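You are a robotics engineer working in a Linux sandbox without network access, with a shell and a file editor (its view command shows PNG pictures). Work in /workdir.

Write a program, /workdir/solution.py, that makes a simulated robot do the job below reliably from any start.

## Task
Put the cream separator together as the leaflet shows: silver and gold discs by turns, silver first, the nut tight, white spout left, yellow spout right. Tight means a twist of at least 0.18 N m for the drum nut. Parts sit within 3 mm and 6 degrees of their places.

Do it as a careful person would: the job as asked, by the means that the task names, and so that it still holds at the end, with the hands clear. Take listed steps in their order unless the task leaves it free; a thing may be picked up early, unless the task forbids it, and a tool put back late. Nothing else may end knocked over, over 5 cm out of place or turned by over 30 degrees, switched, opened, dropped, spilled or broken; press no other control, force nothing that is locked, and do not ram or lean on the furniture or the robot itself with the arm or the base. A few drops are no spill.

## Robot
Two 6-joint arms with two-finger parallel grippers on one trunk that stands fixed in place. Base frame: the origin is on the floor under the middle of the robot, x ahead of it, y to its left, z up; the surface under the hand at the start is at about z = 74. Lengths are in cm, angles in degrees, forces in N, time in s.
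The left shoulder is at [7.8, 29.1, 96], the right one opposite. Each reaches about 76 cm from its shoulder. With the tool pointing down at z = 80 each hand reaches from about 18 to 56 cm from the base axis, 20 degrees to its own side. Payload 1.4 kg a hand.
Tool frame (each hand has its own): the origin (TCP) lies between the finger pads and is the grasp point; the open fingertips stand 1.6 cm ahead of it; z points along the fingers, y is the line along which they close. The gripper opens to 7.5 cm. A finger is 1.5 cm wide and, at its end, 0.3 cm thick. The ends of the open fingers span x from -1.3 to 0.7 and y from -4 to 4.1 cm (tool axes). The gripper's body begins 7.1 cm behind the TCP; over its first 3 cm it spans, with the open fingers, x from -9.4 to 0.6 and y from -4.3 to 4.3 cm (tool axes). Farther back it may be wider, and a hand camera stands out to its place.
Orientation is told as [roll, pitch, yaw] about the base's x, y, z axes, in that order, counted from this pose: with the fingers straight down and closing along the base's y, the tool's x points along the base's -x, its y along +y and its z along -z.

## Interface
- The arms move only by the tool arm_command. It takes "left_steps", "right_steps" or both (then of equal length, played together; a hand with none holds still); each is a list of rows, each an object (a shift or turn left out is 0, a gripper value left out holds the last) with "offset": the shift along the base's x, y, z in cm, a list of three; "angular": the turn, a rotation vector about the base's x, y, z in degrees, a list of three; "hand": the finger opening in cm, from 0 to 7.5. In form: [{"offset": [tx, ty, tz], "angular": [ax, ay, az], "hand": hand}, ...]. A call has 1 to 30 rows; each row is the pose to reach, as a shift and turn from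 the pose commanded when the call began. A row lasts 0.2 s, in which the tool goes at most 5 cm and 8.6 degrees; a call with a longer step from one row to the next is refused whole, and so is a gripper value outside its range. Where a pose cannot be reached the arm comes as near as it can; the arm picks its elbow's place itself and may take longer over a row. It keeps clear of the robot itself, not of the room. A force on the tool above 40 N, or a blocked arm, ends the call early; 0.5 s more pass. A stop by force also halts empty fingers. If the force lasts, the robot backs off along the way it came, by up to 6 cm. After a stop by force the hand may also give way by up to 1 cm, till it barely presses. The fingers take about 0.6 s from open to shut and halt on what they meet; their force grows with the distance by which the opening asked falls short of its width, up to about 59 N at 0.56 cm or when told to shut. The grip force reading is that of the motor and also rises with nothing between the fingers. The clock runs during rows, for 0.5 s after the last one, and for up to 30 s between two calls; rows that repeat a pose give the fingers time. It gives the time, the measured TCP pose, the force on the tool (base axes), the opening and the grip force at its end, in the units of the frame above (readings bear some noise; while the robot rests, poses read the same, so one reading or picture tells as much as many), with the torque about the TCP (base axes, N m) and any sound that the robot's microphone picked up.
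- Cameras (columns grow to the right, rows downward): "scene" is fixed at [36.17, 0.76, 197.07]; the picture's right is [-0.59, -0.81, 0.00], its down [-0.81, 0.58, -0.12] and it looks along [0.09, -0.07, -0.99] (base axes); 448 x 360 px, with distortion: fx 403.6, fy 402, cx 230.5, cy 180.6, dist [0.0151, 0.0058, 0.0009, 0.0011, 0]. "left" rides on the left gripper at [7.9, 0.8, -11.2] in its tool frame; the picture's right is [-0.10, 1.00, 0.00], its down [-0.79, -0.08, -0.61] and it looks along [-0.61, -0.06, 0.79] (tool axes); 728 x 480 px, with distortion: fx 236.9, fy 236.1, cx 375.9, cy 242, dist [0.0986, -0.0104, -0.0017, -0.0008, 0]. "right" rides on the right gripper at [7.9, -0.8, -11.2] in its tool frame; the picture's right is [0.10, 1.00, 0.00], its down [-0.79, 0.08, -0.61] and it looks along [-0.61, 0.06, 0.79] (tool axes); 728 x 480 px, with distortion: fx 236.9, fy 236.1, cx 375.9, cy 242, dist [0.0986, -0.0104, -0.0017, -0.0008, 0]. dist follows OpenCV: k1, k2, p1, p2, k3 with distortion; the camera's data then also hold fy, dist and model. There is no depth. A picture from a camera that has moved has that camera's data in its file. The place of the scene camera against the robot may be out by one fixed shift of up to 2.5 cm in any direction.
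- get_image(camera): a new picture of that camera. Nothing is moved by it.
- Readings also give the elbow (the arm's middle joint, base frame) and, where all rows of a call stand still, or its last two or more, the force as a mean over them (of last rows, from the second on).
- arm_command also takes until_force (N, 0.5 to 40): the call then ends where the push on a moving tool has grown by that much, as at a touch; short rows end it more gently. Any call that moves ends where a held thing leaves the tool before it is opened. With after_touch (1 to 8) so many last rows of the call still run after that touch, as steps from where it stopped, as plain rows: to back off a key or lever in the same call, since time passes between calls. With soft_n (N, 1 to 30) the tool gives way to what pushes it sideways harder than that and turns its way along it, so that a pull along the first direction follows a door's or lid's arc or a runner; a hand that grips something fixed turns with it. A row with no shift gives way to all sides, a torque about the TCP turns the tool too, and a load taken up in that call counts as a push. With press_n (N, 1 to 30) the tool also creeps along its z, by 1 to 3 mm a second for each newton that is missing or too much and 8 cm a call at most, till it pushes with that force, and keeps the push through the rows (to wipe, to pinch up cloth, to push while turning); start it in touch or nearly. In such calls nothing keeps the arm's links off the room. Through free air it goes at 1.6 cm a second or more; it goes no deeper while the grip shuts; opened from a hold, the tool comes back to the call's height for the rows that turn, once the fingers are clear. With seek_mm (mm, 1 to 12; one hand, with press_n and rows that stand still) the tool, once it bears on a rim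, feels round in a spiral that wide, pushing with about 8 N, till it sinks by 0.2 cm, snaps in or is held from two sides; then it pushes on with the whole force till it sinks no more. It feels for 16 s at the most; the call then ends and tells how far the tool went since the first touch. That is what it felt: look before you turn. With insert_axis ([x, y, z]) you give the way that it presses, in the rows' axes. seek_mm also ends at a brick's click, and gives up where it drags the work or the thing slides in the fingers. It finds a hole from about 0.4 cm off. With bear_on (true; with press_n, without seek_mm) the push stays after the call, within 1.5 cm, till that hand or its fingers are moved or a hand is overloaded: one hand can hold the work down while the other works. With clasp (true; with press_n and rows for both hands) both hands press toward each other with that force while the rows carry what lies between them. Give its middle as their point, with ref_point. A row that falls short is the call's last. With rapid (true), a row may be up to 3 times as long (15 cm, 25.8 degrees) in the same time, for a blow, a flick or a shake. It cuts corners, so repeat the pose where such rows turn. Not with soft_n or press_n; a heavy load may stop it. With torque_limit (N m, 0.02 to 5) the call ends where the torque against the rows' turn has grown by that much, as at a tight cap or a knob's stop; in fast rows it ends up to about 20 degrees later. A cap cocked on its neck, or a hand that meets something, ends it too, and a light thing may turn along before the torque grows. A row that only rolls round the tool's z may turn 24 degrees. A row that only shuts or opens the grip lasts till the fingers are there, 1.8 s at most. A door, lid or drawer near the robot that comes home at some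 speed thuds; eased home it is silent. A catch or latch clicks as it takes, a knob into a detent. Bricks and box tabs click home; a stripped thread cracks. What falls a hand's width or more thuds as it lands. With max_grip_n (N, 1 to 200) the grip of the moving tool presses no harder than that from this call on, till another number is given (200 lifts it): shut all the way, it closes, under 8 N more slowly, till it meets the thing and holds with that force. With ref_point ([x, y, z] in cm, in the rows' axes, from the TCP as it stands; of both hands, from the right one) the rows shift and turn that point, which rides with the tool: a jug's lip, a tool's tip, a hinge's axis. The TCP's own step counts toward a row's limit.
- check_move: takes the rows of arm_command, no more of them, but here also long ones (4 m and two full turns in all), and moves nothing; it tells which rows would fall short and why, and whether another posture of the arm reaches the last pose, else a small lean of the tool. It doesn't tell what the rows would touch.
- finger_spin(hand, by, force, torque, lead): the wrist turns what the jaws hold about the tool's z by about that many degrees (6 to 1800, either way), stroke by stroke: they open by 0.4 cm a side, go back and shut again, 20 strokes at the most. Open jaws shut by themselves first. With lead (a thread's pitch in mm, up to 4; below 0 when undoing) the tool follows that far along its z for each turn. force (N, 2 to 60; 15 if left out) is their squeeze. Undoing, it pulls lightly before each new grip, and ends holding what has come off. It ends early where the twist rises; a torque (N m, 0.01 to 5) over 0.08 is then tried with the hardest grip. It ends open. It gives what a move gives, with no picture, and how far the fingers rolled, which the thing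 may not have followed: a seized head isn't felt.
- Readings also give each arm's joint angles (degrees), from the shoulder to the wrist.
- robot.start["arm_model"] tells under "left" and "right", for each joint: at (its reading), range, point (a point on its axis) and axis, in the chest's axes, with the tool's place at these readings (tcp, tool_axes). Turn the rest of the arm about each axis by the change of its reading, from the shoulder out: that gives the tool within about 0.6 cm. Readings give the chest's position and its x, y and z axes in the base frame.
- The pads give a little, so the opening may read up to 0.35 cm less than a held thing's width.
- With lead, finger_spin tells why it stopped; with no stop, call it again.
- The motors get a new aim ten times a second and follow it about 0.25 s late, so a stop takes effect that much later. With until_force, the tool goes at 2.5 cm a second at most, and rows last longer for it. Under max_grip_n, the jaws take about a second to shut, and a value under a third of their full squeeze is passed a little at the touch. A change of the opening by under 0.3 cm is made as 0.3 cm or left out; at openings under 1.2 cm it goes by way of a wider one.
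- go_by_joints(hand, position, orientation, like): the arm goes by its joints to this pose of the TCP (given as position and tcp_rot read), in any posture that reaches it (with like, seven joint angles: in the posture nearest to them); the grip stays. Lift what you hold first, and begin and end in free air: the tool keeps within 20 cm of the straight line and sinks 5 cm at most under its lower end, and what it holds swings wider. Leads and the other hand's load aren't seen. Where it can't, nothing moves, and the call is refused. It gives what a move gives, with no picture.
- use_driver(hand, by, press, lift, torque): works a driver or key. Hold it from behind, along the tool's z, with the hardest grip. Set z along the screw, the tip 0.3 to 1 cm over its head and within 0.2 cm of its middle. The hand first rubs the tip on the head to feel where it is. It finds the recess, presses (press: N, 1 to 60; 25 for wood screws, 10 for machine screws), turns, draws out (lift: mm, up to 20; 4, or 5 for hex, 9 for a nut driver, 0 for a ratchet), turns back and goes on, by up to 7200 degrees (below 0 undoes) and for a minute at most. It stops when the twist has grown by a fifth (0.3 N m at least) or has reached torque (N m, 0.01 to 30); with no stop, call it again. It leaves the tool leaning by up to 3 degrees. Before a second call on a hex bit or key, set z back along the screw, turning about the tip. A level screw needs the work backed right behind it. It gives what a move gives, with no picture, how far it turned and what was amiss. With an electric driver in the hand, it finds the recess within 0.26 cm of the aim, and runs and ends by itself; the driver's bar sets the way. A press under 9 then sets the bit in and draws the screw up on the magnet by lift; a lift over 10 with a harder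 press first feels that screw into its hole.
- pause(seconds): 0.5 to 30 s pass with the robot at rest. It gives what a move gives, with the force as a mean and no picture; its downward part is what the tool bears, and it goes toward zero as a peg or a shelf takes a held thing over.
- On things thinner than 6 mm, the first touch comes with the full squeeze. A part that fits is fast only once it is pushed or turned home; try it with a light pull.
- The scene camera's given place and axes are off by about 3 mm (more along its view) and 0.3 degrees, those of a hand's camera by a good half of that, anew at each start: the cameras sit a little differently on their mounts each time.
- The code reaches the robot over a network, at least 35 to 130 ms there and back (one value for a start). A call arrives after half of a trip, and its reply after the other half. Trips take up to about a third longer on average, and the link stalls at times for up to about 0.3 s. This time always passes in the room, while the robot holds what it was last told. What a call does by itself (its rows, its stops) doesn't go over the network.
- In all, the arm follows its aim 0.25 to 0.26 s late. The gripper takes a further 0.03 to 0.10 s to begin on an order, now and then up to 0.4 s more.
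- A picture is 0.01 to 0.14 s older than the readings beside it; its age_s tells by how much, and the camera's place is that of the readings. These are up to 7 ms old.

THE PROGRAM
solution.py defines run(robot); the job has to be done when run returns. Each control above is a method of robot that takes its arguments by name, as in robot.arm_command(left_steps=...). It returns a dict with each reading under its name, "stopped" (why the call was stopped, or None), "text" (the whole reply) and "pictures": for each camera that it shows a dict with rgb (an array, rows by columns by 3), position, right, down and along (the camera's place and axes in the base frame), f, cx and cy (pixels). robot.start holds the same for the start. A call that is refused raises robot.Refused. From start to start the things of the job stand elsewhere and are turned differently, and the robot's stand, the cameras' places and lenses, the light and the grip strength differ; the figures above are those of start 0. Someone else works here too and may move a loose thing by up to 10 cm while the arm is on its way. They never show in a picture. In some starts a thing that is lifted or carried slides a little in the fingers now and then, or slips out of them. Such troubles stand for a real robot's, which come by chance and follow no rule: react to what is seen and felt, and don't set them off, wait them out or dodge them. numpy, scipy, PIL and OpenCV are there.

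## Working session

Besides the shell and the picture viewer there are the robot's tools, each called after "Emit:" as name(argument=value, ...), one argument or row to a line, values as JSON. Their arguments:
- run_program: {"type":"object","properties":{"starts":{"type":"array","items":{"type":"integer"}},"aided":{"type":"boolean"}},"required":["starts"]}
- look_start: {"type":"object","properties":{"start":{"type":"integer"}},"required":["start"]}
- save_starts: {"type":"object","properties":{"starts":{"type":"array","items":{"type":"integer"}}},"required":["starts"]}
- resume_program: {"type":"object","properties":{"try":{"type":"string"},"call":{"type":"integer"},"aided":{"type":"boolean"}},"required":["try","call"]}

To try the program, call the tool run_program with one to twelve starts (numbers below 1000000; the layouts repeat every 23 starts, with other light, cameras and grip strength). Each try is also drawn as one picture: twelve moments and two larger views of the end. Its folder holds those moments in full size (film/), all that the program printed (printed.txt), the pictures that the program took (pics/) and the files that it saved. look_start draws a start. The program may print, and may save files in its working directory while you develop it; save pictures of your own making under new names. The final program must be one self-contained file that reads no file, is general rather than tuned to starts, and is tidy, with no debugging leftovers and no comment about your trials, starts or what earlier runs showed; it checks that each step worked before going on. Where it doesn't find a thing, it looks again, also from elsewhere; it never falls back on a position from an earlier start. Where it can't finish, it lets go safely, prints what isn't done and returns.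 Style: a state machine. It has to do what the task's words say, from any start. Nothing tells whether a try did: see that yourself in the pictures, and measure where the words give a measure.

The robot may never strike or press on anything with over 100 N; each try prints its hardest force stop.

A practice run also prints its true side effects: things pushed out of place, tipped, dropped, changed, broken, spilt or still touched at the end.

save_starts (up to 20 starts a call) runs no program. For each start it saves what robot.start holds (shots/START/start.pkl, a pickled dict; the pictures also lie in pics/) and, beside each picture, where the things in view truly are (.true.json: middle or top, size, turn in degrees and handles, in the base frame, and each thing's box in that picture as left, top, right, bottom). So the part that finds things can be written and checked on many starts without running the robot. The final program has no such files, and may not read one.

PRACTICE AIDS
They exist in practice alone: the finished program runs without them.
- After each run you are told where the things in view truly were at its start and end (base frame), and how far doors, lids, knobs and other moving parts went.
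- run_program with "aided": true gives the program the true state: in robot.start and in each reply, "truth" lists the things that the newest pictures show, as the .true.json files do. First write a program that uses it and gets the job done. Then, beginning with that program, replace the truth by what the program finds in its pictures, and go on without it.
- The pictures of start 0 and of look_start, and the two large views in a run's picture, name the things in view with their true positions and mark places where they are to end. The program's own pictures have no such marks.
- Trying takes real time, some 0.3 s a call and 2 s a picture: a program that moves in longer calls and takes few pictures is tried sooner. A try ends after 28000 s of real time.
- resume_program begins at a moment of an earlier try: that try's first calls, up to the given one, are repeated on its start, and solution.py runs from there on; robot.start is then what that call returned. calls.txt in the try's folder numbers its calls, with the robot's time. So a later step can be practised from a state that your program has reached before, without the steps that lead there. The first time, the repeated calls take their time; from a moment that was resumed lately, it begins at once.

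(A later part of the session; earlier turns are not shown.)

```bash
cd /workdir; cat src/40_survey*
```

```text
# ---------------------------------------------------------------- finding the parts, and calibrating the arms on them

SHOWN = 0.44    # the share of a part's outline that the pictures have to show


class Thing:
    """A part and where it is believed to be."""

    def __init__(self, kind, pose):
        self.kind, self.shape, self.pose = kind, SHAPES[kind], pose
        self.home = Pose(pose.p) if pose.p.any() and pose.axis[2] > 0.998 else None     # where it stood upright at first
        self.sightings = []
        self.failures = []          # the tool's axes in the grips that came to nothing

    @property
    def body(self):
        return self.shape, self.pose

    @property
    def toppled(self):
        return self.pose.axis[2] < 0.6

    @property
    def upturned(self):
        return self.pose.axis[2] < -0.8

    @property
    def lowest(self):
        """The height of its lowest point."""
        return self.pose.p[2] - self.shape.laid(self.pose.R).p[2]

    @property
    def lies_flat(self):
        """Whether it is a disc that is off its peg, so that the fingertips can't get under its rim."""
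        return PINCHES[self.kind].tip < 0 and self.pose.p[2] < TRAY + 0.6

    @property
    def pinch(self):
        return PINCHES[self.kind]._replace(tip=0.25, level=0.35) if self.lies_flat else PINCHES[self.kind]

    def overlaps(self, shape, pose):
        """Whether another body would stand in the same place."""
        return np.linalg.norm((pose(shape.middle) - self.pose(self.shape.middle))[:2]) < 0.8 * (shape.radius + self.shape.radius)


class Sighting:
    """A part's pose as one picture shows it, kept in the camera's frame."""

    def __init__(self, kind, fit):
        self.kind, self.view = kind, fit.view
        self.local = fit.view.pose.inverse() * fit.pose
        axes = np.kron(np.eye(2), fit.view.pose.R)
        self.information = axes.T @ fit.information @ axes
        self.worth = (fit.match - 0.35) * np.sqrt(fit.weight)

    @property
    def pose(self):
        return self.view.pose * self.local


def hiders_of(view, pose, things):
    """The bodies that may stand between the camera and a place."""
    sight = pose.p - view.pose.p
    near = []
    for thing in things:
        to = thing.pose(thing.shape.middle) - view.pose.p
        nearest = to - sight * np.clip(to @ sight / (sight @ sight), 0, 1)
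        if np.linalg.norm(nearest) < thing.shape.extent + 6:
            near.append(thing.body)
    return near


def convincing(fit, shape, least=0.45, beyond_doubt=1.0):
    colour = fit.view.share(shape.colour, fit.pose(shape.skin(60)))[0]
    return fit.match > least and fit.weight > 12 and fit.shown > 0.4 and (colour > 0.3 or fit.match > beyond_doubt)


def in_sight(view, shape, pose):
    near = np.linalg.norm(pose(shape.middle) - view.pose.p) < 32 + 4 * shape.radius
    return near and view.sees(view.project(pose(shape.landmarks))).mean() > 0.4


def detect(view, kind):
    """Sightings of one kind of part by its colour, in a picture whose place is only roughly known."""
    shape, found = SHAPES[kind], []
    for guess in colour_peaks(view, shape, Pose(UP * REST[kind]), WORK_AREA, COUNTS[kind] + 2):
        guess, score = align(view, shape, guess, 0.7 + 0.15 * shape.radius, 2.5)
        if score > 0.1:
            fit = max((Fit(view, [(shape, Pose())], guess, spread(1.5, 1.5, 6), blurs=blurs) for blurs in (BLURS, WIDE_BLURS[1:])),
                      key=lambda f: f.match)
            if convincing(fit, shape) and abs(fit.pose.p[2] - REST[kind]) < 3.5:
                found.append(Sighting(kind, fit))
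    return found


def gather(sightings, reach):
    """Groups sightings into things; of those that claim one place or exceed their number, the best seen stay."""
    groups, things = [], []
    for s in sorted(sightings, key=lambda s: -s.worth):
        near = [t for t in groups if t.kind == s.kind and np.linalg.norm(t.pose.p - s.pose.p) < reach]
        if not near:
            near = [Thing(s.kind, s.pose)]
            groups += near
        if all(other.view is not s.view for other in near[0].sightings):
            near[0].sightings.append(s)
    for t in sorted(groups, key=lambda t: -sum(s.worth for s in t.sightings)):
        if sum(o.kind == t.kind for o in things) < COUNTS[t.kind] and not any(o.overlaps(*t.body) for o in things):
            things.append(t)
    return things


def confirm(views, thing, others):
    """Fits a thing in each picture that ought to show it, and keeps the sightings. Returns how well they do, from 0 to 1."""
    others = [t for t in others if t is not thing]
    fits = [Fit(view, [(thing.shape, Pose())], thing.pose, spread(0.5, 0.5, 2, 2), hiders_of(view, thing.pose, others))
            for view in views if in_sight(view, *thing.body)]
    thing.sightings = [Sighting(thing.kind, fit) for fit in fits if convincing(fit, thing.shape, 0.4)]
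    return np.mean([fit.match for fit in fits if fit.shown > 0.4]) if len(thing.sightings) > 1 else 0.0


def outline_peaks(views, shape, rests, known, area, step=0.3, tile=20):
    """The free places in an area where the outline of a body resting in one of some ways shows best in all pictures, best first."""
    xs, ys = (np.arange(low + step * tile / 2, high + step * tile / 2, step * tile) for low, high in area)
    shifts = np.c_[(np.indices((tile, tile)).reshape(2, -1).T - (tile - 1) / 2) * step, np.zeros(tile * tile)]
    score = np.zeros((len(rests), len(xs), tile, len(ys), tile), np.float32)
    for (i, x), (j, y) in itertools.product(enumerate(xs), enumerate(ys)):
        middle = Pose((x, y, rests[0].p[2]))
        near = [(view, hiders_of(view, middle, known)) for view in views if in_sight(view, shape, rests[0].shifted((x, y, 0)))]
        for k, rest in enumerate(rests if len(near) > 1 else ()):
            scores = [shift_scores(view, shape, rest.shifted((x, y, 0)), shifts, hiders) for view, hiders in near]
            score[k, i, :, j] = np.divide(*sum(scores)).reshape(tile, tile) * len(scores) / (len(scores) + 1)
    score = score.reshape(len(rests), len(xs) * tile, -1)
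    best = score.max(0)
    peaks = np.argwhere((best == cv2.dilate(best, np.ones((11, 11), np.uint8))) & (best > 0.07))
    for i, j in sorted(peaks, key=lambda peak: -best[tuple(peak)]):
        pose = rests[score[:, i, j].argmax()].shifted(shifts[0] + (xs[0] + step * i, ys[0] + step * j, 0))
        shares = [view.share(shape.colour, pose(shape.skin(60)))[0] for view in views if in_sight(view, shape, pose)]
        if len(shares) > 1 and np.mean(shares) > 0.25 and not any(t.overlaps(shape, pose) for t in known):
            yield pose


def fit_all(views, kind, guess, others):
    """A thing near a guess as all pictures show it; it may lean, as on the edge of a board."""
    shape = SHAPES[kind]
    first, *more = [view for view in views if in_sight(view, shape, guess)]
    hiders = [t.body for t in others if np.linalg.norm(t.pose.p - guess.p) < 12 + t.shape.extent]
    leans = [guess.turned(turn(0.2 * level(a)), guess(shape.middle / 3)) for a in range(0, 360, 60)]
    fits = [Fit(first, [(shape, Pose())], guess, spread(1, 0.7, 12, 12), hiders, blurs=WIDE_BLURS[1:], more=more)]
    if fits[0].match < 0.55:
        fits += [Fit(first, [(shape, Pose())], lean, spread(1, 0.7, 12, 12), hiders, blurs=WIDE_BLURS[3:], more=more) for lean in leans]
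    return Thing(kind, max(fits, key=lambda fit: fit.match).pose)


def find(views, kind, known, ways, area=WORK_AREA):
    """The parts of one kind that are missing among known things, as far as some well placed pictures show them.

    The ways in which they may rest are groups of poses, which are tried one after the other."""
    wanted, found = COUNTS[kind] - sum(t.kind == kind for t in known), []
    for rests in ways:
        if len(found) < wanted:
            guesses = itertools.islice(outline_peaks(views, SHAPES[kind], rests, known + found, area), wanted + min(len(rests), 4))
            things = [fit_all(views, kind, guess, known) for guess in guesses]
            for score, thing in sorted(((confirm(views, t, known), t) for t in things), key=lambda pair: -pair[0]):
                if score > SHOWN and len(found) < wanted and not any(t.overlaps(*thing.body) for t in known + found):
                    found.append(thing)
    return found


def unexplained(view, known, blur):
    """A picture with the edges of the known things blanked, as far as they show there, and the other edges smeared."""
    keep = np.ones(view.free.shape, np.uint8)
    for thing in known:
        if fit := refit(view, thing, known, spread(0.5, 0.5, 2, 2)):
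            for pixel in fit.traces[0].pixels:
                cv2.circle(keep, np.round(pixel).astype(int), 3, 0, -1)
    rest = copy.copy(view)
    rest.grain = cv2.GaussianBlur(view.grain * keep[..., None], (0, 0), blur)
    return rest


def find_askew(views, kind, known, middles, size):
    """Likely poses, at any lean, of a part that has its lowest point in some boxes; each with how well it shows."""
    shape, guesses, found = SHAPES[kind], [], []
    step = 0.24 * min(shape.extent, 4.5)
    shifts = np.array(list(itertools.product(*(np.linspace(-half, half, int(2 * half / step) + 2) for half in size))), np.float32)
    smeared = [unexplained(view, known, 0.4 * step / view.pixel_size(np.mean(middles, 0))) for view in views]
    for middle, lean in itertools.product(middles, range(0, 181, 15)):
        for azimuth in np.linspace(0, 360, int(23 * np.sin(np.radians(lean))) + 1, endpoint=False):
            rest = shape.laid(turn(np.radians(lean) * level(azimuth))).shifted(middle)
            scores = np.divide(*sum(shift_scores(view, shape, rest, shifts, ()) for view in smeared))
            guesses.append((scores.max(), rest.shifted(shifts[scores.argmax()])))
    for _, guess in sorted(guesses, key=lambda pair: -pair[0])[:16]:
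        if sum(in_sight(view, shape, guess) for view in views) > 1:
            thing = fit_all(views, kind, guess, known)
            found.append((confirm(views, thing, known), thing))
    return found


# How far each may be off: the joints' zeros, their flex, the arm's base, and the camera's place and turn on the hand.
ARM_DOUBT = np.r_[np.radians([0.4, 0.7, 0.9, 3, 1.5, 2]), np.radians([1e-3, 0.1, 0.15, 0.4, 1e-3, 1e-3]), [1.5] * 3,
                  [0.03] * 3, np.radians([0.2] * 3)]
TIP_DOUBT = 0.5
VIEW_DOUBT = np.r_[[0.06] * 3, np.radians([0.12] * 3)]


def error_slopes(arm, q, of_camera):
    """The true pose of the camera or of the tool, and its shift and turn per error of the arm."""
    tool, points, axes = arm.true_chain(q)
    pose = tool * arm.mount if of_camera else tool
    by_joint = jacobian(pose, points, axes)
    return pose, np.hstack([by_joint, by_joint * arm.weight_torques(*arm.chain(q)), np.eye(6)[:, :3], of_camera * np.kron(np.eye(2), tool.R)])


def calibrate(arms, views, things, rounds=6):
    """Finds the arms' errors and the things' poses with which all sightings agree."""
    n = len(ARM_DOUBT)
    first_view, first_thing = n * len(arms), n * len(arms) + 6 * len(views)
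    columns_of = {arm: n * i + np.arange(n) for i, arm in enumerate(arms)}
    columns_of |= {item: first_view + 6 * i + np.arange(6) for i, item in enumerate(views + things)}
    prior = np.r_[np.tile(ARM_DOUBT, len(arms)), np.tile(VIEW_DOUBT, len(views)), np.full(6 * len(things), 10)] ** -2.0
    x, mounts = np.zeros(len(prior)), {arm: arm.mount for arm in arms}
    for arm in arms:
        x[columns_of[arm][:15]] = np.r_[arm.offsets, arm.flex, arm.shift]

    def add(columns, slope, weight, miss):
        H[np.ix_(columns, columns)] += slope.T @ weight @ slope
        pull[columns] -= slope.T @ weight @ miss

    for step in range(rounds + 1):
        H, pull, slopes = np.diag(prior), -prior * x, {}
        for arm in arms:
            arm.offsets, arm.flex, arm.shift, shift, twist = np.split(x[columns_of[arm]], [6, 12, 15, 18])
            arm.mount = Pose(mounts[arm].p + shift, turn(twist) @ mounts[arm].R)
            usual = np.mean([view.q for view in views if view.arm is arm], 0)
            tool, slope = error_slopes(arm, usual, False)
            add(columns_of[arm], slope[:3], np.eye(3) / TIP_DOUBT ** 2, tool.p - arm.chain(usual)[0].p)
        for view in views:
            camera, slope = error_slopes(view.arm, view.q, True)
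            own = x[columns_of[view]]
            view.pose, slopes[view] = Pose(camera.p + own[:3], turn(own[3:]) @ camera.R), np.hstack([slope, np.eye(6)])
        if step == rounds:
            return
        for thing in things:
            off = np.r_[0, 0, thing.pose.p[2] - REST[thing.kind], cross(UP, thing.pose.axis)]
            strange = (off[2] / 0.15) ** 2 + (off[3:] @ off[3:]) / np.radians(1.5) ** 2
            firm = np.r_[0, 0, 0.06 ** -2, [np.radians(0.5) ** -2] * 3] / (1 + strange * step / 3) ** 2
            add(columns_of[thing], np.eye(6), np.diag(firm), off)
            for s in thing.sightings:
                seen, axes = s.pose, np.kron(np.eye(2), s.view.pose.R)
                weight = axes @ s.information @ axes.T
                miss = np.r_[thing.pose.p - seen.p, cross(seen.axis, thing.pose.axis)]
                add(np.r_[columns_of[s.view.arm], columns_of[s.view], columns_of[thing]],
                    np.hstack([-lever(seen.p - s.view.pose.p) @ slopes[s.view], np.eye(6)]),
                    weight / (1 + miss @ weight @ miss / (12 if step else 3000)), miss)
        change = np.linalg.solve(H, pull)
        x[:first_thing] += change[:first_thing]
        for thing in things:
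            d = change[columns_of[thing]]
            thing.pose = Pose(thing.pose.p + d[:3], turn(d[3:]) @ thing.pose.R)


def refit(view, thing, others, doubt, reach=0.0, turned=False):
    """A known thing fitted anew in a picture, or None where the picture doesn't show it."""
    if not in_sight(view, *thing.body):
        return None
    hiders = hiders_of(view, thing.pose, [t for t in others if t is not thing])
    guesses = [thing.pose] + ([align(view, thing.shape, thing.pose, reach, reach, hiders)[0]] if reach else [])
    if turned:
        fit = best_fit(view, thing.shape, [pose for guess in guesses for pose in turned_about(thing.shape, guess)], doubt, hiders)
    else:
        fit = max((Fit(view, [(thing.shape, Pose())], guess, doubt, hiders) for guess in guesses), key=lambda f: f.match)
    return fit if convincing(fit, thing.shape, 0.4, 0.6) else None


def held_pose(view, thing, others):
    """The pose of the part in the hand, or None. It may have swung about the pinch or slid in it; if it is hidden, it stays."""
    shape, tool, hiders = thing.shape, view.arm.pose, hiders_of(view, thing.pose, others)
    pinch = tool(0.7 * UP)

    def swung(angle, axis=tool.R[:, 1]):
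        return thing.pose.turned(turn(axis * np.radians(angle)), pinch)

    guesses = turned_about(shape, thing.pose) + [swung(angle) for angle in (-8, -4, 4, 8) if shape.extent > 4]
    guesses += [swung(angle, thing.pose.axis) for angle in (-6, -3, 3, 6) if PINCHES[thing.kind].offset and not shape.lines]
    doubt = lever(thing.pose.p - pinch) @ spread(0.12, 0.3, 4, 4) @ lever(thing.pose.p - pinch).T
    fit = best_fit(view, shape, guesses, doubt, hiders, WIDE_BLURS[3:], thing.pose)
    if fit.shown < 0.4:
        return thing.pose
    if fit.match < 0.6:
        guesses = [align(view, shape, swung(angle), 1.5, 0.5, hiders)[0] for angle in (0, -15, 15, -30, 30, -45, 45)]
        slid = best_fit(view, shape, guesses, spread(0.4, 0.4, 10, 10), hiders, WIDE_BLURS[1:])
        fit = slid if slid.match > max(fit.match + 0.08, 0.42) else fit
    note('  held m %.2f w %.0f shown %.2f' % (fit.match, fit.weight, fit.shown), level=1)
    return fit.pose if convincing(fit, shape, 0.33, 0.6) else None


def standing(kind):
    """The ways in which a part may stand, the likeliest first."""
    return [[Pose(UP * height)] for height in sorted({REST[kind], TRAY, TABLE}, reverse=kind != "stand")]


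def lying(kind):
    """The ways in which a part may lie on its side."""
    rests = [SHAPES[kind].laid(turn(np.radians(SIDES[kind]) * level(angle))) for angle in range(0, 360, 10) if kind in SIDES]
    return [[rest.shifted(UP * height) for height in (TRAY, TABLE) for rest in rests]] * bool(rests)


def on_its_head(kind):
    """The ways in which a part may stand upside down."""
    rest = SHAPES[kind].laid(turn(np.pi * level(0)))
    return [[rest.shifted(UP * height) for height in (TRAY, TABLE)]] * (kind in HEADS)


def fuse(fits):
    """The pose on which the fits in several pictures agree."""
    first = fits[0].pose
    weights = [np.linalg.inv(fit.doubt + spread(0.1, 0.1, 0.2, 0.2)) for fit in fits]
    offs = [np.r_[fit.pose.p - first.p, turn_vector(fit.pose.R @ first.R.T)] for fit in fits]
    step = np.linalg.solve(sum(weights), sum(w @ off for w, off in zip(weights, offs)))
    return Pose(first.p + step[:3], turn(step[3:]) @ first.R)


def ring_shifts(sights, stand, rings):
    """How far each ring is beside where it is believed to be on the stand, in the stand's axes.

    Each sight is a picture, from a side of its own, with about the pose that the stand has in it."""
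    first_ring = 6 * len(sights)
    H = block_diag(*[np.linalg.inv(spread(0.5, 0.5, 0.5, 1))] * len(sights), np.eye(2 * len(rings)) / 0.15 ** 2)
    pull, doubt = np.zeros(len(H)), spread(0.2, 0.1, 0.7, 2)
    for v, (view, axis) in enumerate(sights):
        bodies = [(t.shape, axis * stand.pose.inverse() * t.pose) for t in [stand] + rings]
        for i, (shape, pose) in enumerate(bodies):
            fit = Fit(view, [(shape, Pose())], pose, doubt, bodies[:i] + bodies[i + 1:])
            off = np.r_[fit.pose.p - pose.p, turn_vector(fit.pose.R @ pose.R.T)]
            slope = np.zeros((6, len(H)))
            slope[:, 6 * v:6 * v + 6] = lever(pose.p - axis.p)
            if i:
                slope[:3, first_ring + 2 * i - 2:first_ring + 2 * i] = axis.R[:, :2]
            depth = 0.15 * np.r_[unit(pose.p - view.pose.p), 0, 0, 0]
            share = np.linalg.inv(np.eye(6) + fit.information @ (np.outer(depth, depth) + spread(0.02, 0.05, 0.1)))
            H += slope.T @ share @ fit.information @ slope
            pull += slope.T @ share @ np.linalg.solve(fit.doubt, off)
    return np.c_[np.linalg.solve(H, pull)[first_ring:].reshape(-1, 2), np.zeros(len(rings))]


def find_turn(views, thing, others):
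    """Turns a thing about its axis to where its spout, crank or marks show. Returns how clear that is."""
    turns = np.arange(0, thing.shape.period, 3.0)
    scores = sum(turn_scores(view, thing.shape, pose, turns, hiders_of(view, pose, [t for t in others if t is not thing]))
                 for view, pose in views)
    best = turns[scores.argmax()]
    thing.pose = thing.pose * Pose(R=spin(best))
    return scores.max() - scores[abs(wrap(turns - best, thing.shape.period)) > 15].max()


def work_out(arms, views):
    """All parts that some pictures show; the arms are calibrated on the way, first on the parts of a plain colour."""
    sightings = [s for view in views for kind in ("gold", "silver", "neck", "yellow", "chamber", "float", "stand") for s in detect(view, kind)]
    for reach in (4.0, 2.0):
        things = gather(sightings, reach)
        calibrate(arms, views, things)
    for last in (False, True):
        things = [t for t in things if confirm(views, t, things) > SHOWN]
        calibrate(arms, views, things, 4)
        for kind in sorted(SHAPES, key=lambda kind: -SHAPES[kind].radius):
            things += find(views, kind, things, standing(kind)[:3 if last else 1])
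        calibrate(arms, views, things, 4)
    for thing in things:
        if thing.shape.lines:
            find_turn([(s.view, Pose(s.pose.p, thing.pose.R)) for s in thing.sightings], thing, things)
    return [Thing(thing.kind, thing.pose) for thing in things]
```

```bash
cd /workdir; cat src/50_plan*
```

```text
# ---------------------------------------------------------------- planning grips, ways and viewpoints

BACK_OFF = 6.0      # how far behind a grip the hand stops to look
LIFT = 2.8          # how far a part is lifted straight up
HOVER = 0.8         # how far over the stack a part is lined up
SLACK = 0.12        # how far over its seat a part with play is let go, so that the hand doesn't push it aside


def gap(balls, bodies, floor=TRAY):
    """The least distance from some balls to the floor, the robot's trunk and shoulders, and some bodies; exact up to 4 cm."""
    x, y, z, r = balls.T
    trunk = np.hypot(np.maximum(x - 17.2, 0), np.maximum(z - 85.7, 0))
    shoulder = np.hypot(np.maximum(np.hypot(x - 6, abs(y) - 30) - 6, 0), np.maximum(z - 101, 0))
    least = (np.minimum(np.minimum(trunk, shoulder), z - floor) - r).min()
    for shape, pose in bodies:
        near = balls[np.linalg.norm(balls[:, :3] - pose(shape.middle), axis=1) - balls[:, 3] < shape.extent + 4]
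        if len(near):
            least = min(least, (shape.distance(pose.inverse()(near[:, :3])) - near[:, 3]).min())
    return least


def backed(tool, distance):
    return tool.shifted(-distance * tool.axis)


def grip_pose(pinch, azimuth, tilt, side):
    """The tool's pose in a part's frame, leaning toward an azimuth, with the wedge of each finger centred on the pinch."""
    t = np.radians(tilt)
    tip = pinch.tip + max(-1.1 * np.sin(t), 0)
    depth = pinch.level - tip
    corner = np.array([1.6 * np.sin(t) - 0.55 * np.cos(t), 0, -1.6 * np.cos(t) - 0.55 * np.sin(t)])
    ahead = (1.1 * np.cos(t) - depth * np.tan(t) + (depth - 1.1 * np.sin(t)) * np.tan(np.radians(42) - t)) / 2
    return Pose(R=spin(azimuth)) * Pose([-ahead, side * pinch.offset, tip] - corner, tool_axes(0, tilt))


def ease(arm, tools, opening, bodies, floor=TRAY, shunned=()):
    """How comfortably the arm takes some tool poses: (the least gap, a score), or None if it can't.

    It has to come near some bodies; those that are shunned are given a wider berth."""
    readings = []
    for tool in tools:
        readings.append(arm.solve(tool))
        if readings[-1] is None:
            return None
    balls = np.vstack([arm.balls(q, opening, False) for q in readings])
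    berth = gap(balls, shunned, 0) if shunned else np.inf
    least = min(berth, gap(balls, bodies, floor))
    room = min(arm.room(q) for q in readings)
    twist = max(abs(np.degrees(q[4]) - 90) + 0.3 * abs(np.degrees(q[5])) for q in readings)
    return least, 4 * min(least, 0.8) + 2.5 * min(berth, 1.3) + 0.15 * min(room, 10) - 0.02 * twist


def plan_setting(arm, step, hold, axis, bodies):
    """The best turn about the stack's axis for setting a part down that is held so: (score, turn), or None."""
    pinch, options = PINCHES[step.kind], []
    period = SHAPES[step.kind].period if step.bases else 360
    turns = np.arange(0, 360, 10) if step.turn is None else step.turn + np.arange(0, 360, period)
    for angle in turns:
        tools = [axis * Pose(UP * height, spin(angle - twist)) * step.posture * hold.inverse()
                 for height, twist in ((step.entry + HOVER, 0), (step.seat + step.drop, step.twist))]
        found = ease(arm, tools + [backed(tools[1], 3)], pinch.width + 1.0, bodies, min(TRAY, axis.p[2]))
        if found and found[0] > 0:
            options.append((found[1], angle))
    return max(options, default=None)


def ground(thing):
    """The height of the floor, going by a thing's lowest point, and the edge of the board on which it leans, if it does."""
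    pose, slope, floor = thing.pose, np.hypot(*thing.pose.axis[:2]), thing.lowest
    if floor > TRAY + 0.7 or thing.toppled:
        return min(floor, TRAY), []
    if slope < 0.07:
        return pose.p[2], []
    radius = min(thing.shape.profile, key=lambda corner: corner[1] * pose.axis[2] - corner[0] * slope)[0]
    uphill = ((TRAY - TABLE) / slope - radius) * pose.axis[2] - 0.3 + BOARD.radius
    return floor, [(BOARD, Pose([*(pose.p - uphill * level(heading(pose.axis)))[:2], floor]))]


def spout_in_sight(arm, shape, grip):
    """The share of a part's spout, if it has one, that the hand's camera sees in a grip."""
    if not shape.rods:
        return 0.0
    camera, points = grip * arm.mount, np.vstack([np.linspace(a, b, 6) for a, b, _ in shape.lines[:4]])
    return np.mean(arm.lens.sees(arm.lens.project(camera.inverse()(points))) & ~shape.hides(camera.p, points))


def standing_grips(arm, thing, pinch, step):
    """Sets of grips on a standing part that differ by a turn about its axis, each set with its demerit."""
    tilts = range(-5 * int(angle_between(UP, thing.pose.axis) / 5), step.tilt + 1, 5)
    outward = arm.outward(thing.pose.p) - thing.pose.yaw
    for tilt, side in itertools.product(tilts, (-1, 1) if pinch.offset else (1,)):
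        yield abs(tilt - 15) / 40, [grip_pose(pinch, outward + lean, tilt, side) for lean in range(-80, 81, 10)]


def lying_grips(thing, pinch, step):
    """The same for a toppled part. For its place in the stack the camera has to be on the side of its base.

    One that stands on its head is gripped across the way in which it is to be tipped."""
    bearing, rolls = (heading(step.posture.axis), [0]) if thing.upturned else (heading(thing.pose.axis), range(-30, 31, 15))
    for way, tilt in itertools.product((0,) if step.bases else (0, 180), range(-50, 61, 5)):
        R = tool_axes(bearing + way, tilt)
        grip = thing.pose.inverse() * Pose(thing.pose(UP * pinch.level) - R @ (-0.1, 0, 1), R)
        if angle_between(-UP, grip.axis) <= step.tilt:
            yield abs(tilt) / 40, [Pose(R=spin(roll)) * grip for roll in rolls]


def plan_grip(arm, thing, step, axis, others, shallower=0.0):
    """The best grip with which a part can be both taken and set down, as the tool's pose in the part's frame, or None.

    A part that is only to be put aside may be taken by the very top of its rim, which lets the hand reach farther."""
    floor, board = ground(thing)
    pinch, options = thing.pinch._replace(tip=thing.pinch.tip + shallower), []
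    marks = thing.pose(thing.shape.landmarks)
    tall = [(shape, pose) for shape, pose in others if shape.height > 4 and np.linalg.norm(pose.p - thing.pose.p) < shape.extent + 15]
    for demerit, grips in lying_grips(thing, pinch, step) if thing.toppled else standing_grips(arm, thing, pinch, step):
        takes = []
        for grip in grips:
            tool = thing.pose * grip
            tools = [tool.shifted((LIFT + 0.8) * UP), tool, backed(tool, BACK_OFF / 2), backed(tool, BACK_OFF)]
            found = ease(arm, tools, pinch.opening, board + [thing.body], floor, others)
            if found and found[0] > 0.05:
                tried = sum(np.exp(-(np.linalg.norm(turn_vector(tool.R @ R.T)) / 0.4) ** 2) for R in thing.failures)
                unseen = max(hidden((tools[2] * arm.mount).p, marks, tall).mean() - 0.3, 0)
                takes.append((found[1] - demerit - 3 * tried - 6 * unseen + 2 * spout_in_sight(arm, thing.shape, grip), grip))
        takes.sort(key=lambda take: -take[0])
        for score, grip in takes[:1 if step.turn is None else None]:
            setting = plan_setting(arm, step, grip.inverse(), axis, others)
            if setting:
                options.append((score + setting[0], grip))
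    if not options and not step.bases and pinch.offset and pinch.level - pinch.tip > 1.4:
        return plan_grip(arm, thing, step, axis, others, shallower + 0.5)
    return max(options, key=lambda option: option[0], default=(0, None))[1]


def plan_turning(arms, axis, bodies):
    """The best stroke for screwing the nut down: (arm, tilt, the azimuths from first to last), or None."""
    pinch, options = PINCHES["nut"], []
    for arm, tilt in itertools.product(arms, range(0, 41, 4)):
        def clear(azimuth):
            tools = [axis * Pose(UP * height) * grip_pose(pinch, azimuth, tilt, 1) for height in (NUT_SEAT, NUT_SEAT + 3.5)]
            found = ease(arm, tools, pinch.opening, bodies)
            return bool(found) and found[0] > 0

        for free, azimuths in itertools.groupby(arm.outward(axis.p) - axis.yaw + np.arange(100, -101, -10), clear):
            azimuths = list(azimuths)
            spare = max(len(azimuths) - 13, 0) // 2
            if free and len(azimuths) > 3:
                options.append((10 * min(len(azimuths), 13) - 2.5 * tilt, arm, tilt, azimuths[spare:spare + 13]))
    return max(options, key=lambda option: option[0])[1:] if options else None


def detours():
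    """Changes of the joints after the start and before the goal of a way: the shoulder raised, then at random."""
    for first, last in sorted(itertools.product(range(0, 41, 8), repeat=2), key=lambda pair: sum(pair) + max(pair)):
        yield np.radians([[0, -first, 0, 0, 0, 0], [0, -last, 0, 0, 0, 0]])
    chance = np.random.default_rng(0).normal([0, -20, 0, 0, 0, 0], [15, 15, 25, 25, 8, 8], (150, 2, 6))
    yield from np.radians(chance * np.linspace(0.4, 1.3, 150)[:, None, None])


def plan_way(arm, goal, bodies, height):
    """Readings that lead to a goal clear of some bodies, and over some height as far as may be."""
    def gaps_at(q):
        balls = arm.balls(q)
        return np.array([gap(balls, bodies), 2.5 + 0.3 * ((balls[:, 2] - balls[:, 3]).min() - height)])

    ends = np.array([arm.q, goal])
    first, last = gaps_at(arm.q), gaps_at(goal)
    low, high = np.minimum(arm.limits[:, 0], ends), np.maximum(arm.limits[:, 1], ends)
    best = (-np.inf, None)
    for detour in detours():
        corners = [arm.q, *np.clip(ends + detour, low, high), goal]
        path = [q for a, b in zip(corners, corners[1:]) for q in arm.steps(a, b, 2.0)]
        spare = 4 - len(path) / 50      # a way of very many steps passes a posture in which the arm is hard to steer
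        for i, q in enumerate(path):
            wanted = np.minimum(2.5, np.minimum(first + 0.35 * i, last + 0.35 * (len(path) - 1 - i)) - 0.3)
            spare = min(spare, *(gaps_at(q) - wanted))
            if spare < min(best[0], 0):
                break
        if spare > best[0]:
            best = spare, [b for a, b in zip(corners, corners[1:]) if abs(b - a).max() > 0] or [goal]
        if spare >= 0:
            break
    if best[0] < -1.2:
        raise NoWay(f"no clear way for the {arm.hand} arm")
    return best[1]


def plan_vantage(arm, points, bodies, distance=22.0, swing=0.0, rise=40.0, floor=TRAY, hiders=()):
    """Readings at which the hand's camera sees some points past some hiders, from about a given way round and up."""
    middle, holds = np.mean(points, 0), list(itertools.product(range(-45, 46, 15), range(0, 51, 10)))
    places = itertools.product(range(-45, 46, 15), range(10, 71, 10), (1, 1.2, 1.45))
    bearing, pitch, far, pan, tilt = np.array([place + hold for place in places for hold in holds]).T
    a, b = np.radians(arm.outward(middle) + bearing), np.radians(pitch)
    eyes = middle - (far * distance)[:, None] * np.c_[np.cos(a) * np.cos(b), np.sin(a) * np.cos(b), -np.sin(b)]
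    axes = Rotation.from_euler("yz", np.c_[-tilt, np.degrees(a) + pan], degrees=True).as_matrix() @ TOOL_DOWN
    pixels = arm.lens.project((points - eyes[:, None]) @ axes @ arm.mount.R)
    seen = arm.lens.sees(pixels) & ~np.repeat([hidden(eye, points, hiders) for eye in eyes[::len(holds)]], len(holds), 0)
    score = 8 * seen.mean(1) - (abs(bearing - swing) + abs(pitch - rise) + 0.4 * abs(pan)) / 30 - 2 * far
    score -= np.linalg.norm(pixels.clip(0, arm.lens.size).mean(1) - [arm.lens.centre[0], 130], axis=1) / 400
    for i in np.argsort(-score)[:2500]:
        q = arm.solve(Pose(eyes[i] - axes[i] @ arm.mount.p, axes[i]))
        if q is not None and gap(arm.balls(q), bodies, floor) > 3:
            return q
    raise NoWay(f"the {arm.hand} hand finds no place to look from")


class Floor:
    """Where the stand can be: its flange on the bare table, and its crank clear of the parts."""

    ORIGIN, CELL, SIZE = np.array([15.0, -40.0]), 0.5, (140, 150)
    CRANK = np.array([(8.6, 0), (8.6, -3), (8.6, -6.3), (11, -6.3), (13.6, -6.3)])
    PIVOT = 5.6         # a sideways pull at the rim turns the stand about a point this far beyond its axis

    def __init__(self, views, stand):
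        self.cells = np.dstack([*(self.ORIGIN[:, None, None] + self.CELL * np.indices(self.SIZE)), np.full(self.SIZE, TABLE + 0.4)])
        tones = []
        for view in views:
            pixels = view.project(self.cells)
            seen = view.sees(pixels) & (unit(view.pose.p - self.cells)[..., 2] > 0.5)
            seen[seen] = ~hidden(view.pose.p, self.cells[seen], [stand.body])
            tones.append(np.ma.array(view.lookup(view.tone, pixels)[..., 0], mask=~seen))
        tone = np.ma.median(np.ma.stack(tones), 0).filled(0)
        away = np.linalg.norm(self.cells - stand.pose.p, axis=2)
        taken = (tone < 0.7 * np.percentile(tone[(away > 8.5) & (away < 13)], 60)) & (away > 8.6)
        taken = cv2.morphologyEx(taken.astype(np.uint8), cv2.MORPH_OPEN, np.ones((4, 4), np.uint8), anchor=(-1, -1))
        self.bare = cv2.distanceTransform(1 - taken, cv2.DIST_L2, 5) * self.CELL - stand.shape.radius
        self.bare[self.cells[..., 0] > max(stand.pose.p[0], 52) + 2] = 0
        demerit = np.hypot(self.cells[..., 0] - 25, self.cells[..., 1] + 9) + 0.8 * np.clip(4 - self.bare, 0, 4)
        self.goal = self.cells.reshape(-1, 3)[np.argmin(demerit + 99 * ((self.bare < 1.2) | (self.cells[..., 0] < 34)))][:2]

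    def at(self, image, places):
        return View.lookup(image.astype(np.float32), ((places - self.ORIGIN) / self.CELL)[..., ::-1])

    def room(self, places, yaws):
        """How much the stand has to spare at some places and turns."""
        c, s = np.cos(np.radians(yaws))[..., None], np.sin(np.radians(yaws))[..., None]
        crank = places[..., None, :] + np.stack([c * self.CRANK[:, 0] - s * self.CRANK[:, 1], s * self.CRANK[:, 0] + c * self.CRANK[:, 1]], -1)
        return np.minimum(self.at(self.bare, places) - 0.8, self.at(self.clear, crank).min(-1) - 2.3)

    def chart(self, bodies):
        """Works out how much swinging leads to the goal from each place and turn, going round some bodies."""
        self.clear = np.min([shape.distance(pose.inverse()(self.cells + 5.6 * UP)) for shape, pose in bodies], 0)
        i, j, k = np.indices((36, 41, 36))
        toll = np.where(self.room(self.goal + np.stack([i - 4, j - 20], -1), 10.0 * k) > 0, 1.0, 6.0)
        self.far = np.full(toll.shape, 999.0)
        self.far[4, 20, 0] = 0
        for _ in range(60):
            for move in itertools.product((-1, 0, 1), repeat=3):
                shift, twist = np.hypot(*move[:2]), 1.2 * abs(move[2])
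                self.far = np.minimum(self.far, np.roll(self.far, move, (0, 1, 2)) + toll * (max(shift, twist) + 0.35 * min(shift, twist)))

    def cost(self, places, yaws):
        return map_coordinates(self.far, [*(places - self.goal + (4, 20)).T, yaws / 10], order=1, mode="grid-wrap")

    def strokes(self, pose):
        """Swings by the rim, best first: the azimuth of the grip, and the stand's poses on the way.

        A straight pull at the rim would tip the stand, so each swing draws it only a little toward the grip."""
        turns = np.r_[-52:-12:4, -12:13:1.5, 16:53:4]
        azimuth, angle, draw = (g.ravel() for g in np.meshgrid(np.arange(0, 360, 10), turns, np.linspace(0, 0.05, 3), indexing="ij"))
        swept = angle[:, None] * np.linspace(0, 1, 13)
        moves = (draw * abs(angle) + 1j * self.PIVOT * np.radians(angle))[:, None] / 12 * np.exp(1j * np.radians(azimuth[:, None] + swept))
        moves[:, 1:], moves[:, 0] = (moves[:, 1:] + moves[:, :-1]) / 2, 0
        places, yaws = pose.p[:2] + np.dstack([moves.real, moves.imag]).cumsum(1), pose.yaw + swept
        room = self.room(places[:, ::2], yaws[:, ::2])
        cost = self.cost(places[:, -1], yaws[:, -1]) + 999 * (room.min(1) < np.minimum(room[:, 0], 0) - 0.05)
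        for i in np.argsort(cost)[:np.sum(cost < self.cost(places[:1, 0], yaws[:1, 0])[0] - 0.1)]:
            yield azimuth[i], [Pose([*p, pose.p[2]], spin(yaw)) for p, yaw in zip(places[i], yaws[i])]


def plan_stroke(arms, floor, stand, bodies):
    """The best pull that an arm can make: (arm, grip in the stand's frame, the stand's poses), or None."""
    pinch = PINCHES["stand"]
    for azimuth, poses in floor.strokes(stand.pose):
        options = []
        for arm, side in itertools.product(arms, (-1, 1)):
            lean = azimuth - 90 * side
            if abs(wrap(lean - arm.outward(stand.pose.p))) > 80:
                continue
            for tilt in range(5, 46, 8):
                grip = grip_pose(pinch, lean - stand.pose.yaw, tilt, side)
                tools = [poses[-1] * grip, poses[0] * grip, poses[6] * grip] + [backed(p * grip, BACK_OFF) for p in (poses[0], poses[-1])]
                found = ease(arm, tools, pinch.opening, bodies)
                if found and found[0] > 1.5 and min(arm.room(arm.solve(tool)) for tool in tools[:3]) > 4:
                    if ease(arm, tools[1:2], pinch.opening, [stand.body])[0] > -0.05:
                        options.append((found[1] - tilt / 15, arm, grip))
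        if options:
            return *max(options, key=lambda option: option[0])[1:], poses
    return None
```

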